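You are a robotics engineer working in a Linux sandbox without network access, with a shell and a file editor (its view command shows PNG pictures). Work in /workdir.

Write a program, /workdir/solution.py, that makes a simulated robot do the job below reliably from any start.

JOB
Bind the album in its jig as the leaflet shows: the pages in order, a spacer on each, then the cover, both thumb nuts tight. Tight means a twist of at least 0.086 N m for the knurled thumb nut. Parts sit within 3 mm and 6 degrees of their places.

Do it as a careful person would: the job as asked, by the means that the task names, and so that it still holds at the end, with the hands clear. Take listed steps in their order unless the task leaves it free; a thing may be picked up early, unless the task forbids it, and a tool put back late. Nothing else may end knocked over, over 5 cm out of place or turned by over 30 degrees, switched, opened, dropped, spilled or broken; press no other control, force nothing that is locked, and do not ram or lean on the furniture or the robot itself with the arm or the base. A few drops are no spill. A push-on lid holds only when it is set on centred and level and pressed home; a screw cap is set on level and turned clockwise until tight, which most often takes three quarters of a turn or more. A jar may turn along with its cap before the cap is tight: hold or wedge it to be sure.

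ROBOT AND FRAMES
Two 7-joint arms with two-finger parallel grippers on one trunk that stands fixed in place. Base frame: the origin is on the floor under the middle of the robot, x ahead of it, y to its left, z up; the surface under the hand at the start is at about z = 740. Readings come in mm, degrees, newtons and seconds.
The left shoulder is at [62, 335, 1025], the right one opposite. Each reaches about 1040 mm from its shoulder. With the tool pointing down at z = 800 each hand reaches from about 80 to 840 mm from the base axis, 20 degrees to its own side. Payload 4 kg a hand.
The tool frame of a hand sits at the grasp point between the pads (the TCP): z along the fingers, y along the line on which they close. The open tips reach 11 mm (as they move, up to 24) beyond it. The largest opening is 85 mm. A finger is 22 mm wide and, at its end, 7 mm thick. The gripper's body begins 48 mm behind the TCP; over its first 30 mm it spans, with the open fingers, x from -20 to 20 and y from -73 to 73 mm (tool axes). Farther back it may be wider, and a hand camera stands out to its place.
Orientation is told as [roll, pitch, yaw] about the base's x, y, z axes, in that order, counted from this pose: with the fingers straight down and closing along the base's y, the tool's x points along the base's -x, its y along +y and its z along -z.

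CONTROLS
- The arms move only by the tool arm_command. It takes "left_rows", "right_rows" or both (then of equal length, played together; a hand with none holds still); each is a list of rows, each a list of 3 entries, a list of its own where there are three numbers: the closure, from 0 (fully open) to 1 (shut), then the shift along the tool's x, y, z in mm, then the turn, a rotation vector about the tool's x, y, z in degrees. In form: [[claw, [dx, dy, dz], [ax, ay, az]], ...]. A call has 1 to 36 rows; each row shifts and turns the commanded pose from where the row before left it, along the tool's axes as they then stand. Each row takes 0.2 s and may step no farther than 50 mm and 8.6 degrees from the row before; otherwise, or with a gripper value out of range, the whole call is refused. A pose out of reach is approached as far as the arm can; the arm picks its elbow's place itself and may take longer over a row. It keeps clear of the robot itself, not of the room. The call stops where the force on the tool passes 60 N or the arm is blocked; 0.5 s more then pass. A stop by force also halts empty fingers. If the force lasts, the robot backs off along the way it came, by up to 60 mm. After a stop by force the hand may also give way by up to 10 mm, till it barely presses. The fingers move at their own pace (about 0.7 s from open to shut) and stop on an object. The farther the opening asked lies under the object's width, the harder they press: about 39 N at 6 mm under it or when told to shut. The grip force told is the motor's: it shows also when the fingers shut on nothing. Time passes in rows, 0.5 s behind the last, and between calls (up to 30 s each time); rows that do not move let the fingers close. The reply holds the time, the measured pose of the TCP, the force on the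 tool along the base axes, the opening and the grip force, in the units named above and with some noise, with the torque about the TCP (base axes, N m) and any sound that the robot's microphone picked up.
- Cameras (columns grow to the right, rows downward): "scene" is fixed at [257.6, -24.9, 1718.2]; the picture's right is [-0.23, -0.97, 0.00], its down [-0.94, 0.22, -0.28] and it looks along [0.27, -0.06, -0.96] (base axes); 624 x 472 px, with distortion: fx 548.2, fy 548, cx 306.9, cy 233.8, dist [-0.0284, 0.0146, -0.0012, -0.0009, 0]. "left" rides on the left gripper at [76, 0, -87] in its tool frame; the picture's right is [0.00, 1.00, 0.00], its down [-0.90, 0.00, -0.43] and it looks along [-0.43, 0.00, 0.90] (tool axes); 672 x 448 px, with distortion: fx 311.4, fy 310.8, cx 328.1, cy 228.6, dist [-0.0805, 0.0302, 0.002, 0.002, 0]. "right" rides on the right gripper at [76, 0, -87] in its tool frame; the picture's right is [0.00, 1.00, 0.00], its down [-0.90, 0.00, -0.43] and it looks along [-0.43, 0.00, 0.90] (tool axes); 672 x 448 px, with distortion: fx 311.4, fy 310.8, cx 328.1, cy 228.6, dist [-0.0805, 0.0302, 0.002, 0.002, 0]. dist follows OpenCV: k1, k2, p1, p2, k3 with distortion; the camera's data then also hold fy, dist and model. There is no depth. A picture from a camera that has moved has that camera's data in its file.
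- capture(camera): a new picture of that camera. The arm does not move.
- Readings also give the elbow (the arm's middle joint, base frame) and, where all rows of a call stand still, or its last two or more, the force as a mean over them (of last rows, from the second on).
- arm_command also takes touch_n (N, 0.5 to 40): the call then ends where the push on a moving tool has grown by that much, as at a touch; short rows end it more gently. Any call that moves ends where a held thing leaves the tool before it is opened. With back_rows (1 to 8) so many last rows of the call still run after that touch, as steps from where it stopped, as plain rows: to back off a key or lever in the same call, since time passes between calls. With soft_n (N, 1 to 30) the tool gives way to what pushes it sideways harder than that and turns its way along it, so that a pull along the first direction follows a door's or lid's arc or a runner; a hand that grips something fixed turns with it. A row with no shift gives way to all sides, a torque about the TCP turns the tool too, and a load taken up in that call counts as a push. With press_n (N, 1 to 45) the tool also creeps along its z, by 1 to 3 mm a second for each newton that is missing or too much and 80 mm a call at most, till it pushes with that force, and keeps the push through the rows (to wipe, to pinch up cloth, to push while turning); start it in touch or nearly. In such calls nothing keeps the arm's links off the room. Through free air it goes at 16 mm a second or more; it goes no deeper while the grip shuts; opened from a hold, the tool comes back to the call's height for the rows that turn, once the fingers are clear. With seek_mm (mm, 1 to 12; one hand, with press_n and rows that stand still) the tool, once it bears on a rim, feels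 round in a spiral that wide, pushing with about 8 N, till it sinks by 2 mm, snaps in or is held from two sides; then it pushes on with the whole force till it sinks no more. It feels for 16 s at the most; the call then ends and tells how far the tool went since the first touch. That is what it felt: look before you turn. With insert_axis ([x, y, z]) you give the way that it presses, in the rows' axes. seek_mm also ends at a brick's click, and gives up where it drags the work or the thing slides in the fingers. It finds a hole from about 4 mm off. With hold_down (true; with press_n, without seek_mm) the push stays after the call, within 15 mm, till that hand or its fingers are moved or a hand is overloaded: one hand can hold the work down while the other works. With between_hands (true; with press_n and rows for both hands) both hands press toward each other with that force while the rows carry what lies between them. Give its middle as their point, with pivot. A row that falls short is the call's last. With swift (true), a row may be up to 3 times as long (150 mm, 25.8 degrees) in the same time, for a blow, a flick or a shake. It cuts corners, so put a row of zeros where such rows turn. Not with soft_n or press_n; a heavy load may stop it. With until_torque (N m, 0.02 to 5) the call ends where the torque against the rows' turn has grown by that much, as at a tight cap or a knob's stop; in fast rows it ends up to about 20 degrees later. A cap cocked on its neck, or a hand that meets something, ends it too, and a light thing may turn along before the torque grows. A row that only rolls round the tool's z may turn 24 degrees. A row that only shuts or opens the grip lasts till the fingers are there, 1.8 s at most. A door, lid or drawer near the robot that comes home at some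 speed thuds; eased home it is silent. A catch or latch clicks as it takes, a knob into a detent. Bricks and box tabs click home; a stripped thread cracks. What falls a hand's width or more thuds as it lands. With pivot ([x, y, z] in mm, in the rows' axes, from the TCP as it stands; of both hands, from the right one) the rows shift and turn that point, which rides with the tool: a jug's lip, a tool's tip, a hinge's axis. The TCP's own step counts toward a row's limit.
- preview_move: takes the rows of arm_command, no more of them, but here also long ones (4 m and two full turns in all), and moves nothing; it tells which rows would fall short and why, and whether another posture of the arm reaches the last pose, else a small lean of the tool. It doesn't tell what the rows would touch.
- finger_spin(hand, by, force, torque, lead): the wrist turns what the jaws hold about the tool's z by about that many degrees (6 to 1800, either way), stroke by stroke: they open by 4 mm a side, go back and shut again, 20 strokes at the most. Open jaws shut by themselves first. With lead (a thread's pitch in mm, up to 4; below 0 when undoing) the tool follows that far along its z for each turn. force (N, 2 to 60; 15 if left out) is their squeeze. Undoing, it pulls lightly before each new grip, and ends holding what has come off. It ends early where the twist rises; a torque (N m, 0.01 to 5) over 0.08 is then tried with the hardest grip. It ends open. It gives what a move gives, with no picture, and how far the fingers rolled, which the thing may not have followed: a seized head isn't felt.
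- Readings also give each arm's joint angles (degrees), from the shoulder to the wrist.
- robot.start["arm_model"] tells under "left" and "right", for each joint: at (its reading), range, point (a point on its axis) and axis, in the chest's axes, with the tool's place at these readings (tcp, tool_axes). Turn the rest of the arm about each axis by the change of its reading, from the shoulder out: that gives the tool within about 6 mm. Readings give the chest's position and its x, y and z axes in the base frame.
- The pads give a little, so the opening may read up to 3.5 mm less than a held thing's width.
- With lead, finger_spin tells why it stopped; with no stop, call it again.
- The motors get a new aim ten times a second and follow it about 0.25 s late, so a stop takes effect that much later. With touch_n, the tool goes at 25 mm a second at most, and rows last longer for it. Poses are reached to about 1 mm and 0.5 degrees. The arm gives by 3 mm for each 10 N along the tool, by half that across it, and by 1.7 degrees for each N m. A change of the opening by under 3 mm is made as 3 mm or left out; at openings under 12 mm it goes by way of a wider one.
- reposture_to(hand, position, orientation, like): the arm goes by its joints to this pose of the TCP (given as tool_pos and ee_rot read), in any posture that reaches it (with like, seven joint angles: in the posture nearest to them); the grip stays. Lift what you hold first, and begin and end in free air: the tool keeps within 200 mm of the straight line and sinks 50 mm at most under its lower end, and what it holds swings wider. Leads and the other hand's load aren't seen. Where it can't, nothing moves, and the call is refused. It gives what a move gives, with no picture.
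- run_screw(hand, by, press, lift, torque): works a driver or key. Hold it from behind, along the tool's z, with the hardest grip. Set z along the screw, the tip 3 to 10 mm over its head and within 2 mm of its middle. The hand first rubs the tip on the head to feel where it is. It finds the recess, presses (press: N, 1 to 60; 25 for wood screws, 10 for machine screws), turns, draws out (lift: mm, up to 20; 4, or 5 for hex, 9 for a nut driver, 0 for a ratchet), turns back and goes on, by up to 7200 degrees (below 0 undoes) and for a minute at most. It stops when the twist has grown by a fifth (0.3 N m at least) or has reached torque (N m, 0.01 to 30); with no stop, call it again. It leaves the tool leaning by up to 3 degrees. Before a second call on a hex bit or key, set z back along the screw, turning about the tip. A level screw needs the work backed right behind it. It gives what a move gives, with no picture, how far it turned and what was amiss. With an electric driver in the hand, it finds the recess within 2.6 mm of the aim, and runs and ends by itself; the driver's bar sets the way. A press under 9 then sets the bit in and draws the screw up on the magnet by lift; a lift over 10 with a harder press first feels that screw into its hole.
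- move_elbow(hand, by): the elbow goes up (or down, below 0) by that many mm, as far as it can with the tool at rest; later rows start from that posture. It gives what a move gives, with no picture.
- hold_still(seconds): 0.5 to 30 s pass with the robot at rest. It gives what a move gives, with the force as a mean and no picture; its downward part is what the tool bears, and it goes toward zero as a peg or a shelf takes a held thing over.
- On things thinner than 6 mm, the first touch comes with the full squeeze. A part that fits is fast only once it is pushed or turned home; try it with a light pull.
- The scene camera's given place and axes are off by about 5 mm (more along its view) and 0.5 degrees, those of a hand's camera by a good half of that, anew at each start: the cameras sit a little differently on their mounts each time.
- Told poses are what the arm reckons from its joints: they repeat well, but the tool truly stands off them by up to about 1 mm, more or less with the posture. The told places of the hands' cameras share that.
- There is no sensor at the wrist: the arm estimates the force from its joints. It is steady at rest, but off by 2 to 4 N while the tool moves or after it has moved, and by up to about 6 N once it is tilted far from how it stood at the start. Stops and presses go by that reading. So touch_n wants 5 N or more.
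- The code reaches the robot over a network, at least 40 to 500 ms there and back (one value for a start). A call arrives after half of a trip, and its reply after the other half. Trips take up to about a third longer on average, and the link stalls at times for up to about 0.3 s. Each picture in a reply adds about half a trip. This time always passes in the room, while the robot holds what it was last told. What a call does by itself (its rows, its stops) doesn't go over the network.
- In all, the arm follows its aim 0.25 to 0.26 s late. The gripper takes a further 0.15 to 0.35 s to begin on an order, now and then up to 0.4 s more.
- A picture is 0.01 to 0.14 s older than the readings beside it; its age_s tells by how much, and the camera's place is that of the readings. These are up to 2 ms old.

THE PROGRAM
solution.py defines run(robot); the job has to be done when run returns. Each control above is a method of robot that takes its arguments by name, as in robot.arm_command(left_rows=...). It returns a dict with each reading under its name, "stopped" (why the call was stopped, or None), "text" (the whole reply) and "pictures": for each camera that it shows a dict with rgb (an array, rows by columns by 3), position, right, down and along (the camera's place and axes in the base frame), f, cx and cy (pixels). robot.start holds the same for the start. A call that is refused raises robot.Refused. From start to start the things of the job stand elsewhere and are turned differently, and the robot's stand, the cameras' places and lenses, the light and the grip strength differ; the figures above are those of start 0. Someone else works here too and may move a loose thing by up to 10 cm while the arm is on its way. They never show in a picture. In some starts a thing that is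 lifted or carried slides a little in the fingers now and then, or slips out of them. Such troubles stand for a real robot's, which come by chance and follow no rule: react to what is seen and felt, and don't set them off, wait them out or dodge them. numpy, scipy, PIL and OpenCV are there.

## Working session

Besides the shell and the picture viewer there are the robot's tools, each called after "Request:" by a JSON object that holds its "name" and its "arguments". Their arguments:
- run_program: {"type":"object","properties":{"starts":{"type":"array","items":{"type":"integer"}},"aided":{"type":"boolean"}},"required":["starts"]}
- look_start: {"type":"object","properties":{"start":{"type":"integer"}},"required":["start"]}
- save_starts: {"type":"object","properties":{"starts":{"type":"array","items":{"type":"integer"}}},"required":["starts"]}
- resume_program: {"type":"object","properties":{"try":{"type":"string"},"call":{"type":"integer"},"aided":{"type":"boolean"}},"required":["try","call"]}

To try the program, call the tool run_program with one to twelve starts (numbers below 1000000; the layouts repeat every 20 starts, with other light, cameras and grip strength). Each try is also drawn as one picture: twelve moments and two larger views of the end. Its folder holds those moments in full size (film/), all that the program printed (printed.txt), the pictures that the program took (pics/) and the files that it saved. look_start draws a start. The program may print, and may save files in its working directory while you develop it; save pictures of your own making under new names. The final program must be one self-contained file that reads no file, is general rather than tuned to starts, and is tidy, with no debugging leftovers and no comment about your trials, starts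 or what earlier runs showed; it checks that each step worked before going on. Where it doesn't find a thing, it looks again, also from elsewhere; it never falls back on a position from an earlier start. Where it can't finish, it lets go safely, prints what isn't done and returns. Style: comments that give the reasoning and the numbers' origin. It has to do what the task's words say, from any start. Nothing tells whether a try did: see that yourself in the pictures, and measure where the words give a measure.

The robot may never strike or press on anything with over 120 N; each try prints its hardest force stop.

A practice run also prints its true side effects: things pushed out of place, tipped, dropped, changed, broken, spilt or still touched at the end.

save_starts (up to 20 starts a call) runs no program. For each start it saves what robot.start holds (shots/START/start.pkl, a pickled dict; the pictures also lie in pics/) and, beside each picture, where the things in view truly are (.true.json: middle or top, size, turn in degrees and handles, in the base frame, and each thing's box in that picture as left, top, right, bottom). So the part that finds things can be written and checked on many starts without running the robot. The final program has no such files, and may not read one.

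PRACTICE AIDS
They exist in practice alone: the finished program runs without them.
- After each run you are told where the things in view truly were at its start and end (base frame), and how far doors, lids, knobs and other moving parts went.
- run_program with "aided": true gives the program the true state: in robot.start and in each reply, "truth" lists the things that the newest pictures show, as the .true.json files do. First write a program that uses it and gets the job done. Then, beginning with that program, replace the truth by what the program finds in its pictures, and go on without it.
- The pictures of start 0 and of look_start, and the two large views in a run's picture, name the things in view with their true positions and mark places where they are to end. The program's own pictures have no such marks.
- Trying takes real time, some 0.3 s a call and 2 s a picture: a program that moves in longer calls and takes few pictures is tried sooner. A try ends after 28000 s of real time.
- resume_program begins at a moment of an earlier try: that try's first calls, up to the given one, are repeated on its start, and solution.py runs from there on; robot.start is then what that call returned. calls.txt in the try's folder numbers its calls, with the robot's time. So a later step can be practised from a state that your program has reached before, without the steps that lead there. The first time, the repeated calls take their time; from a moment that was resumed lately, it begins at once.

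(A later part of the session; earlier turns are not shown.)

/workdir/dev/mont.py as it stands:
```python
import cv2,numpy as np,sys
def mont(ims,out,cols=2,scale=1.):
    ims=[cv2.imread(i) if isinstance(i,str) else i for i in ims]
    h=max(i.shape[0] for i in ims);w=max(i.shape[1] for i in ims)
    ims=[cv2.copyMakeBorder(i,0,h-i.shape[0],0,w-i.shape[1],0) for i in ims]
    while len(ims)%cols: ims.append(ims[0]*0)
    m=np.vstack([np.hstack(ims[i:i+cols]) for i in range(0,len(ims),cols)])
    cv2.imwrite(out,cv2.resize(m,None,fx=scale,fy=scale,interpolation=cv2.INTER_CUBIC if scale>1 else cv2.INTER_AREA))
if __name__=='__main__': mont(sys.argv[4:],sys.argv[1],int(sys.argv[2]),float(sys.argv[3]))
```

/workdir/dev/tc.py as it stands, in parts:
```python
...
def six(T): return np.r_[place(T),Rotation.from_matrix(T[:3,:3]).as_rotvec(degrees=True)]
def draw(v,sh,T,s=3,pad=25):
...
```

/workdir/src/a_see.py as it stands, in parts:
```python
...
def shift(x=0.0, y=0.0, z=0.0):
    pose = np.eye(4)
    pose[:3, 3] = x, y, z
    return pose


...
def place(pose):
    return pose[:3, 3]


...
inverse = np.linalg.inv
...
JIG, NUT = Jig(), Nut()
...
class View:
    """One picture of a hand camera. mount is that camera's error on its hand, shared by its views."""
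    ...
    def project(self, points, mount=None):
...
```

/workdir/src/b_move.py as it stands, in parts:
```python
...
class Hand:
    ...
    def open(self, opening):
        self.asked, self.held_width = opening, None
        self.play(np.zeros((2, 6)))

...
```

```bash
cd /workdir; wc -l src/*; cat runs/016_start20/trace.txt | cut -c1-190 | awk '!/fit nut/' | head -170
```

```text
  460 src/a_see.py
  158 src/b_move.py
  520 src/c_job.py
 1138 total
   look 0 right [17, 5, -20, 93, 15, 67, -41]
   look 1 right [17, 44, -21, 86, 19, 53, -44]
   fit jig [519.54 -59.85 763.82  -0.    -0.01  -0.08] 0.96
   look 2 right [31, 42, 2, 87, -2, 51, -117]
   look 3 right [5, 51, -45, 85, 39, 61, 31]
   calib [520.12 -60.51 760.02   0.01  -0.01  -0.07] 0.92 [ 0.56 -2.14  2.76  0.05  0.07  0.01]
   stop right stopped in row 8 (right hand): the force on the tool changed by as much as was asked; the  [519.9, -79.8, 783.6] [-0.2, 2.6, 0.6] [-0.39, -0.06, 0.22] 0.0
48 feel_height (right [520.09 -79.51 760.02] -0.07) -> 759.58
   calib [520.12 -60.5  759.59   0.01  -0.01  -0.06] 0.92 [ 0.57 -2.29  3.1   0.06  0.06  0.01]
48 find_jig  -> None
   look 4 right [-11, -4, -21, 116, 1, 53, -11]
   look 5 right [40, 34, -36, 73, 34, 76, -78]
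55 survey  -> None
55 choose_hand  -> (right 0)
   look 6 right [-18, 41, -35, 100, 30, 48, -30]
   fit pink page [ 519.82 -278.51  760.38    0.11   -0.41    1.42] 1.00
61 inspect_part (pink page [ 520.89 -277.45  759.53    0.      0.      0.  ]) -> (right [ 519.82 -278.51  760.38    0.11   -0.41    1.42])
61 choose_hand  -> (right 0)
71 pick_part  -> (right [  -0.11  -19.     14.29 -179.9    -0.44   -0.  ])
   look 7 right [-18, 43, -34, 101, 32, 47, -30]
   fit pink page [ 520.17 -278.66  798.13    0.4    -0.18    1.54] 0.98
71 see_in_hand  -> [  -0.27  -18.98   14.04 -179.5    -0.26    0.3 ]
   look 8 right [10, 49, -32, 87, 30, 54, -52]
   fit pink page [520.28 -59.87 794.93   0.22  -0.09  -0.22] 0.96
73 see_in_hand  -> [  -0.71  -19.42   13.93 -179.38   -0.19    0.45]
84 thread_on_posts  -> None
84 stack (pink page) -> False
84 choose_hand  -> (right 0)
   look 9 right [10, 46, -33, 87, 28, 55, -51]
   fit pink page [521.06 -60.65 762.33   0.3   -0.64  -0.16] 0.93
86 inspect_part (pink page [520.12 -60.5  761.59   0.01  -0.01  -0.06]) -> (right [521.06 -60.65 762.33   0.3   -0.64  -0.16])
86 stack (pink page) -> True
86 choose_hand  -> (right 0)
   look 10 right [-4, 42, -34, 96, 29, 50, -42]
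   fit spacer [ 490.1  -309.56  744.05    2.19  -13.45  -83.91] 0.81
   fit spacer [ 486.91 -311.41  738.97    0.16  -12.42  -83.67] 0.81
   fit spacer [ 479.29 -323.67  726.75    1.65   -1.5   -90.17] 0.80
   fit spacer [ 471.39 -335.81  717.45    3.23  -36.6   -68.74] 0.67
   fit spacer [ 493.46 -305.3   749.44    5.04  -14.25  -84.68] 0.84
   fit spacer [ 479.82 -323.14  727.59    1.88   -1.88  -90.1 ] 0.79
   fit spacer [ 494.17 -309.1   754.78   18.45  -41.73  -74.23] 0.58
   fit spacer [ 490.03 -303.71  748.62    8.14  -39.11  -61.38] 0.72
   fit spacer [ 485.58 -317.02  736.84    0.34  -10.42  -84.98] 0.82
   fit spacer [ 499.75 -300.07  762.87    9.07  -45.75  -61.05] 0.58
87 inspect_part (spacer [ 521.31 -187.45  759.63    0.      0.      0.  ]) -> (right [ 493.46 -305.3   749.44    5.04  -14.25  -84.68])
87 choose_hand  -> (right 12)
   look 11 right [10, 34, -3, 105, 20, 44, -113]
   fit spacer [ 520.28 -377.75  761.2     0.08    0.17   -0.07] 0.96
92 inspect_part (spacer [ 493.46 -305.3   749.44    5.04  -14.25  -84.68]) -> (right [ 520.28 -377.75  761.2     0.08    0.17   -0.07])
92 choose_hand  -> (right 0)
   look 12 right [-28, 41, -35, 99, 30, 50, -20]
   fit spacer [ 520.59 -377.52  761.82    0.36   -1.2    -0.13] 0.97
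95 inspect_part (spacer [ 520.28 -377.75  761.2     0.08    0.17   -0.07]) -> (right [ 520.59 -377.52  761.82    0.36   -1.2    -0.13])
95 choose_hand  -> (right 0)
105 pick_part  -> (right [  -0.15    0.     17.78 -179.7    -0.36    0.31])
   look 13 right [-27, 43, -34, 100, 32, 47, -22]
   fit spacer [ 519.88 -377.43  797.61    0.24   -0.04   -0.04] 0.94
105 see_in_hand  -> [  -0.26    0.1    18.2  -179.36   -0.21    0.37]
   look 14 right [13, 49, -32, 84, 30, 55, -53]
   fit spacer [521.07 -59.98 796.6    0.37  -0.43  -0.03] 0.88
108 see_in_hand  -> [  -0.27   -0.17   17.7  -179.12   -0.21    0.99]
116 thread_on_posts  -> None
116 stack (spacer) -> False
116 choose_hand  -> (right 12)
   look 15 right [17, 40, -27, 97, 38, 42, -65]
   fit spacer [520.67 -60.34 766.63   0.15  -1.32  -0.07] 0.72
   fit spacer [520.68 -60.34 766.66   0.03  -1.33  -0.07] 0.72
   fit spacer [520.63 -60.33 766.38   0.08  -1.13  -0.06] 0.76
   fit spacer [520.67 -60.34 766.62   0.13  -1.31  -0.07] 0.72
   fit spacer [520.66 -60.34 766.53   0.1   -1.24  -0.06] 0.74
   fit spacer [520.67 -60.34 766.58   0.11  -1.27  -0.07] 0.72
   fit spacer [520.64 -60.33 766.49  -0.16  -1.22  -0.07] 0.76
   fit spacer [520.65 -60.33 766.5   -0.11  -1.23  -0.07] 0.74
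   fit spacer [521.28 -60.3  775.23  -0.73  11.38  -0.01] 0.68
   fit spacer [520.67 -60.34 766.6    0.1   -1.29  -0.07] 0.74
117 inspect_part (spacer [520.12 -60.5  764.59   0.01  -0.01  -0.06]) -> (right [520.64 -60.33 766.49  -0.16  -1.22  -0.07])
117 stack (spacer) -> True
117 choose_hand  -> (right 12)
   look 16 right [44, 61, -24, 50, 34, 67, -68]
   fit green page [520.7  214.18 760.03   0.14  -0.37  -2.07] 1.00
120 inspect_part (green page [521.31 216.55 759.63   0.     0.     0.  ]) -> (right [520.7  214.18 760.03   0.14  -0.37  -2.07])
120 choose_hand  -> (right 0)
129 pick_part  -> (right [  0.26 -23.    13.65 179.8    0.43   0.16])
   look 17 right [41, 70, -30, 35, 28, 79, -60]
   fit green page [520.39 214.25 796.61   0.55  -0.26  -2.09] 0.98
129 see_in_hand  -> [  -0.08  -22.81   14.07 -179.64   -0.46    0.09]
   look 18 right [10, 49, -32, 88, 30, 53, -52]
   fit green page [519.73 -60.03 792.81  -0.06  -0.15  -0.4 ] 0.98
132 see_in_hand  -> [   0.94  -23.49   13.54 -179.95   -0.47    0.55]
141 thread_on_posts  -> None
141 stack (green page) -> False
141 choose_hand  -> (right 12)
   look 19 right [14, 40, -28, 99, 39, 41, -63]
   fit green page [519.76 -61.08 767.88   1.11   0.49  -0.02] 0.89
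142 inspect_part (green page [520.12 -60.5  766.59   0.01  -0.01  -0.06]) -> (right [519.76 -61.08 767.88   1.11   0.49  -0.02])
142 stack (green page) -> True
142 choose_hand  -> (right 0)
   look 20 right [32, 60, -32, 54, 28, 72, -59]
   fit spacer [520.64 117.67 762.19   0.2   -1.3   -0.08] 0.97
144 inspect_part (spacer [521.31 118.55 759.63   0.     0.     0.  ]) -> (right [520.64 117.67 762.19   0.2   -1.3   -0.08])
144 choose_hand  -> (right 0)
153 pick_part  -> (right [ -0.33   0.    16.71 179.7    0.45  -0.16])
   look 21 right [32, 61, -30, 56, 28, 70, -58]
   fit spacer [520.4  117.36 798.53  -0.01  -0.23   0.08] 0.96
153 see_in_hand  -> [ -0.77  -0.37  18.17 179.69   0.18  -0.52]
   look 22 right [12, 49, -33, 85, 30, 55, -53]
   fit spacer [520.01 -60.02 796.64  -0.14  -0.26   0.05] 0.92
156 see_in_hand  -> [ -0.29   0.01  18.06 179.56   0.24  -0.87]
166 thread_on_posts  -> None
166 stack (spacer) -> False
166 choose_hand  -> (right 12)
   look 23 right [16, 40, -28, 97, 38, 43, -64]
   fit spacer [519.95 -60.86 773.07   0.07  -0.86  -0.37] 0.81
   fit spacer [519.96 -60.86 773.05   0.11  -0.84  -0.36] 0.81
   fit spacer [519.95 -60.86 773.05   0.01  -0.85  -0.37] 0.81
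   fit spacer [519.94 -60.86 773.05   0.22  -0.85  -0.37] 0.81
   fit spacer [519.95 -60.86 773.07   0.01  -0.85  -0.37] 0.81
   fit spacer [519.94 -60.86 773.03  -0.03  -0.85  -0.37] 0.81
   fit spacer [519.94 -60.86 773.06   0.06  -0.87  -0.37] 0.81
   fit spacer [519.95 -60.86 773.08   0.08  -0.87  -0.37] 0.81
   fit spacer [519.71 -60.72 775.88  -0.88   7.08  -0.68] 0.81
   fit spacer [519.95 -60.85 773.09  -0.06  -0.88  -0.37] 0.81
167 inspect_part (spacer [520.12 -60.5  769.59   0.01  -0.01  -0.06]) -> (right [519.95 -60.86 773.07   0.07  -0.86  -0.37])
   stop right stopped in row 10 (right hand): the force on the tool changed by as much as was asked; the [520.7, -60.5, 793.3] [0.0, 2.0, 0.0] [-0.36, 0.08, 0.15] 0.0
175 feel_height (right [520.12 -60.5  773.07] -0.06) -> 769.23
175 stack (spacer) -> True
175 choose_hand  -> (right 0)
   look 24 right [24, 55, -32, 68, 28, 65, -57]
   fit yellow page [519.72  67.48 760.32   0.08  -0.44   0.88] 1.00
176 inspect_part (yellow page [521.31  66.55 759.63   0.     0.     0.  ]) -> (right [519.72  67.48 760.32   0.08  -0.44   0.88])
176 choose_hand  -> (right 0)
185 pick_part  -> (right [  -0.11  -19.     15.15 -179.9     0.12    0.63])
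   look 25 right [25, 56, -30, 69, 28, 63, -56]
   fit yellow page [520.19  67.28 794.95  -0.59  -0.37   0.8 ] 0.93
185 see_in_hand  -> [ -0.17 -19.04  15.79 179.61  -0.    -1.04]
   look 26 right [10, 48, -32, 87, 29, 53, -51]
   fit yellow page [519.64 -60.49 795.16  -0.01  -0.16  -0.02] 0.92
188 see_in_hand  -> [  0.63 -18.5   15.56 179.58   0.18  -1.2 ]
196 thread_on_posts  -> None
196 stack (yellow page) -> False
196 choose_hand  -> (right 12)
   look 27 right [15, 39, -27, 99, 37, 42, -62]
   fit yellow page [519.78 -59.76 772.11  -0.34  -0.44   0.03] 0.97
197 inspect_part (yellow page [520.12 -60.5  771.59   0.01  -0.01  -0.06]) -> (right [519.78 -59.76 772.11  -0.34  -0.44   0.03])
197 stack (yellow page) -> True
197 choose_hand  -> (right 0)
   look 28 right [-29, 41, -36, 100, 30, 49, -20]
200 inspect_part (spacer [ 520.89 -378.45  759.53    0.      0.      0.  ]) -> None
200 choose_hand  -> (right 20)
205 inspect_part RAISED the right arm did not get there (out of reach)
205 stack RAISED the right arm did not get there (out of reach)
207 withdraw  -> None
   look 29 right [-8, -4, -20, 116, 2, 53, -13]
   look 30 right [41, 33, -34, 73, 33, 76, -78]
214 survey  -> None
214 choose_hand  -> (right 0)
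   look 31 right [-4, 43, -35, 95, 30, 51, -42]
   fit spacer [ 488.   -319.17  741.41   -0.24  -15.2   -81.47] 0.83
   fit spacer [ 484.17 -324.38  735.43    0.1   -10.77  -84.56] 0.82
   fit spacer [ 473.29 -337.85  718.42   -2.31    0.7   -89.4 ] 0.82
   fit spacer [ 465.42 -356.04  700.86  -15.78  -20.92  -79.33] 0.40
   fit spacer [ 491.99 -314.78  747.6     3.96  -14.85  -83.66] 0.86
218 inspect_part (spacer [ 520.89 -186.45  759.53    0.      0.      0.  ]) -> (right [ 491.99 -314.78  747.6     3.96  -14.85  -83.66])
218 choose_hand  -> (right 12)
   look 32 right [9, 34, -3, 106, 20, 43, -112]
222 inspect_part (spacer [ 491.99 -314.78  747.6     3.96  -14.85  -83.66]) -> None
222 choose_hand  -> (right 20)
   look 33 right [54, 68, -20, 36, 39, 71, -72]
   fit spacer [520.02 270.63 761.8    0.72  -1.31  -0.13] 0.97
227 inspect_part (spacer [521.31 268.55 759.63   0.     0.     0.  ]) -> (right [520.02 270.63 761.8    0.72  -1.31  -0.13])
```

```bash
cd /workdir; cat runs/016_start20/trace.txt | cut -c1-200 | awk 'NR>170' | grep -v "fit spacer" | awk '!/fit nut/ || n++<8' | head -75; cat >> dev/tc.py <<'E'
def load(run): return pickle.load(open(glob.glob('runs/%s*/log.pkl'%run)[0],'rb'))
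def vw(e,mount=None): return View(e['pic'],e['tool'],e['width'],e['mount'].copy() if mount is None else mount)
E
cd dev; ln -sfn ../runs runs; ln -sfn ../src src; ln -sfn ../shots shots; cd ..; PYTHONPATH=dev python3 -c "
from tc import *
L=load('016')
def C(e):
    pic=e['pic'];c=shift(*pic['position']); c[:3,:3]=Rotation.from_matrix(np.array([pic['right'],pic['down'],pic['along']],float).T).as_matrix(); return c
ref=inverse(L[1]['tool'])@C(L[1]); print(six(ref))
print(np.array([six(inverse(e['tool'])@C(e)@inverse(ref)) for e in L[:28]]).T)
"; grep -n "" runs/016_start20/calls.txt | sed -n '128,134p' | cut -c1-200
```

```text
227 choose_hand  -> (right 20)
237 pick_part  -> (right [ -1.84   0.    19.55 177.27   0.22  31.1 ])
   look 34 right [55, 69, -19, 36, 38, 70, -72]
237 see_in_hand  -> [  -1.88   -0.15   20.68 -177.29   -0.09  -30.34]
   look 35 right [27, 38, -16, 106, 48, 30, -80]
240 see_in_hand  -> [ -2.14  -0.04  21.25 177.15   0.11  31.18]
247 thread_on_posts  -> None
247 stack (spacer) -> False
247 choose_hand  -> (right 12)
   look 36 right [16, 40, -28, 96, 38, 44, -65]
248 inspect_part (spacer [520.12 -60.5  774.59   0.01  -0.01  -0.06]) -> (right [521.53 -60.31 784.12  -0.91  -5.84   0.03])
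256 feel_height RAISED nothing was felt where something should be
256 stack RAISED nothing was felt where something should be
258 withdraw  -> None
258 choose_hand  -> (right 12)
   look 37 right [16, 39, -29, 96, 37, 45, -63]
260 inspect_part (spacer [521.53 -60.31 784.12  -0.91  -5.84   0.03]) -> (right [520.26 -60.88 774.26   0.56   1.35   0.26])
260 stack (spacer) -> True
260 choose_hand  -> (right 0)
   look 38 right [-7, 43, -35, 97, 30, 50, -40]
   fit cover [ 520.69 -185.34  760.51    0.04   -0.26   -1.12] 1.00
262 inspect_part (cover [ 520.89 -185.45  759.53    0.      0.      0.  ]) -> (right [ 520.69 -185.34  760.51    0.04   -0.26   -1.12])
262 choose_hand  -> (right 0)
272 pick_part  -> (right [ -0.87 -19.    13.46 179.8   -0.13  -0.31])
   look 39 right [-5, 44, -33, 97, 30, 48, -42]
   fit cover [ 520.83 -185.03  798.88   -0.17    0.05   -1.19] 0.97
272 see_in_hand  -> [ -0.93 -19.31  13.89 179.63  -0.01  -0.23]
   look 40 right [10, 48, -32, 88, 30, 52, -52]
   fit cover [519.73 -60.48 796.47   0.22  -0.35  -0.29] 0.96
274 see_in_hand  -> [ -1.   -19.52  12.86 179.82  -0.01  -0.39]
280 thread_on_posts  -> None
280 stack (cover) -> False
280 choose_hand  -> (right 12)
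   look 41 right [14, 39, -28, 98, 37, 42, -63]
   fit cover [520.35 -60.64 777.77   0.15   0.06   0.15] 0.93
281 inspect_part (cover [520.12 -60.5  777.59   0.01  -0.01  -0.06]) -> (right [520.35 -60.64 777.77   0.15   0.06   0.15])
281 stack (cover) -> True
   look 42 right [-18, 33, -36, 116, 30, 39, -37]
   look 43 right [-25, 33, -36, 116, 30, 40, -30]
   fit nut [ 433.55 -273.38  751.09    0.      0.      0.  ] 0.65
   fit nut [ 435.49 -274.59  756.78   74.54   65.74  -74.54] 0.47
   fit nut [ 434.24 -274.53  754.34   49.46   79.8   -49.46] 0.46
   fit nut [ 433.86 -274.18  753.     18.86   88.56  -18.86] 0.44
   fit nut [ 432.06 -273.12  749.27    2.75   89.97   -2.75] 0.51
   fit nut [ 432.43 -273.02  750.12  -24.07   87.64   24.07] 0.47
   fit nut [ 434.54 -273.99  753.45  -49.89   79.61   49.89] 0.53
285 inspect_nut (nut [ 433.89 -274.45  753.53    0.      0.      0.  ]) -> (right [ 433.55 -273.38  751.09    0.      0.      0.  ])
295 pick_nut  -> [ 0.15 -0.   20.91]
304 set_nut_on_post  -> 779.48
346 screw_down RAISED the right arm did not get there (out of reach)
346 fasten RAISED the right arm did not get there (out of reach)
349 withdraw  -> None
351 inspect_nut RAISED the right arm did not get there (out of reach)
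351 fasten RAISED the right arm did not get there (out of reach)
353 withdraw  -> None
354 inspect_nut RAISED the right arm did not get there (out of reach)
354 fasten RAISED the right arm did not get there (out of reach)
356 withdraw  -> None
357 inspect_nut RAISED the right arm did not get there (out of reach)
357 fasten RAISED the right arm did not get there (out of reach)
357 withdraw  -> None
358 inspect_nut RAISED the right arm did not get there (out of reach)
358 fasten RAISED the right arm did not get there (out of reach)
358 withdraw  -> None
359 inspect_nut RAISED the right arm did not get there (out of reach)
359 fasten RAISED the right arm did not get there (out of reach)
359 withdraw  -> None
360 inspect_nut RAISED the right arm did not get there (out of reach)
360 fasten RAISED the right arm did not get there (out of reach)
360 withdraw  -> None
360 survey RAISED the right arm did not get there (out of reach)
360 fasten RAISED the right arm did not get there (out of reach)
360 withdraw  -> None
real s 345.7291715145111
128:128 214.5 s capture
129:129 218.1 s arm_command
130:130 218.3 s capture
131:131 222.1 s arm_command
132:132 222.3 s capture
133:133 226.8 s arm_command
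134:134 227.1 s captureTraceback (most recent call last):
  File "<string>", line 2, in <module>
    from tc import *
  File "/workdir/dev/tc.py", line 2, in <module>
    from a_see import *
  File "/workdir/src/a_see.py", line 7, in <module>
    import cv2
ModuleNotFoundError: No module named 'cv2'
```

```bash
cd /workdir; cat > dev/t6.py <<'E'
from tc import *
L=load('016')
def C(e):
    pic=e['pic'];c=shift(*pic['position']); c[:3,:3]=Rotation.from_matrix(np.array([pic['right'],pic['down'],pic['along']],float).T).as_matrix(); return c
ref=inverse(L[1]['tool'])@C(L[1]); print(six(ref))
print(np.array([six(inverse(e['tool'])@C(e)@inverse(ref)) for e in L[:28]]).T)
T=shift(434.2,-273.5,753.6)
ims=[draw(vw(L[i]),NUT,T,8,10) for i in (42,43)]
for i in (42,43):
    v=vw(L[i]); u,w=v.project(place(T)).astype(int); ims.append(cv2.cvtColor(cv2.resize((v.likeness['brass'][w-28:w+28,u-28:u+28]*255).astype(np.uint8),None,fx=8,fy=8),cv2.COLOR_GRAY2BGR))
mont(ims,'/tmp/m.png',4,1)
E
python3 dev/t6.py; tail -50 runs/016_start20/calls.txt | tr '\n' ';' | cut -c1-1500; ls runs/016_start20/film
```

```text
[ 76.7   -0.21 -86.74 -19.99 -19.86  88.34]
[[-0.17  0.   -0.72 -0.06 -0.14 -0.46 -0.27 -0.4  -0.66 -0.38 -0.18 -0.82 -0.21 -0.21 -0.44 -0.52 -0.09 -0.42  0.49 -0.71  0.09 -0.08  0.09 -0.03 -0.45 -0.41  0.36
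  -0.38]
 [-0.08  0.   -0.   -0.22 -0.09 -0.21 -0.08  0.   -0.4  -0.39 -0.11  0.1  -0.24  0.09 -0.15 -1.01  0.07  0.18 -0.56 -0.41 -0.43 -0.38 -0.03 -0.12 -1.34 -0.03  0.5
  -0.55]
 [-0.05  0.   -0.33 -0.29  0.24  0.42 -0.41 -0.29 -0.37 -0.36  0.24 -0.04  0.25 -0.43 -0.67  0.05 -0.05  0.35 -0.15 -0.35 -0.06 -0.11  0.29 -0.2  -0.14  0.07 -0.11
  -0.3 ]
 [-0.    0.    0.11  0.07 -0.01  0.08 -0.01  0.04  0.14  0.04 -0.2   0.13  0.05  0.08  0.19  0.06  0.08  0.01 -0.2   0.06  0.16  0.03 -0.09  0.04  0.19 -0.02 -0.1
   0.  ]
 [-0.04  0.    0.03 -0.14 -0.06  0.09 -0.05 -0.09 -0.1  -0.02 -0.12 -0.05 -0.14 -0.07 -0.03  0.07 -0.02 -0.11  0.07 -0.08  0.03 -0.09 -0.11 -0.07 -0.02 -0.05 -0.02
  -0.1 ]
 [-0.02  0.    0.1   0.14  0.   -0.07 -0.    0.05 -0.02  0.02  0.04  0.05  0.11 -0.04 -0.02 -0.12  0.01  0.01 -0.01 -0.09  0.02  0.05  0.07 -0.05 -0.03 -0.03  0.06
  -0.06]]
167 273.9 s capture;168 275.2 s arm_command;169 276.9 s arm_command;170 278.4 s arm_command;171 279.8 s arm_command;172 281.0 s arm_command;173 281.3 s capture;174 283.6 s arm_command;175 283.8 s capture;176 285.2 s arm_command;177 285.5 s capture;178 287.7 s arm_command;179 289.3 s arm_command;180 291.5 s arm_command;181 293.2 s arm_command;182 294.7 s arm_command;183 299.3 s arm_command;184 300.2 s arm_command;185 301.2 s arm_command;186 302.1 s arm_command;187 303.9 s arm_command;188 307.8 s arm_command;189 309.5 s arm_command;190 313.6 s arm_command;191 314.6 s arm_command;192 316.4 s arm_command;193 320.3 s arm_command;194 321.8 s arm_command;195 325.8 s arm_command;196 329.6 s arm_command;197 330.6 s arm_command;198 331.8 s arm_command;199 332.7 s arm_command;200 342.5 s finger_spin;201 343.7 s arm_command;202 346.4 s arm_command;203 348.0 s arm_command;204 349.1 s arm_command;205 350.6 s arm_command;206 351.8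 s arm_command;207 352.7 s arm_command;208 353.6 s arm_command;209 354.8 s arm_command;210 355.8 s arm_command;211 356.7 s arm_command;212 357.6 s arm_command;213 358.6 s arm_command;214 359.5 s arm_command;215 360.5 s arm_command;216 361.4 s arm_command;
00_0s.png
01_29s.png
02_61s.png
03_81s.png
04_101s.png
05_122s.png
06_156s.png
07_184s.png
08_218s.png
09_256s.png
10_316s.png
11_362s.png
```

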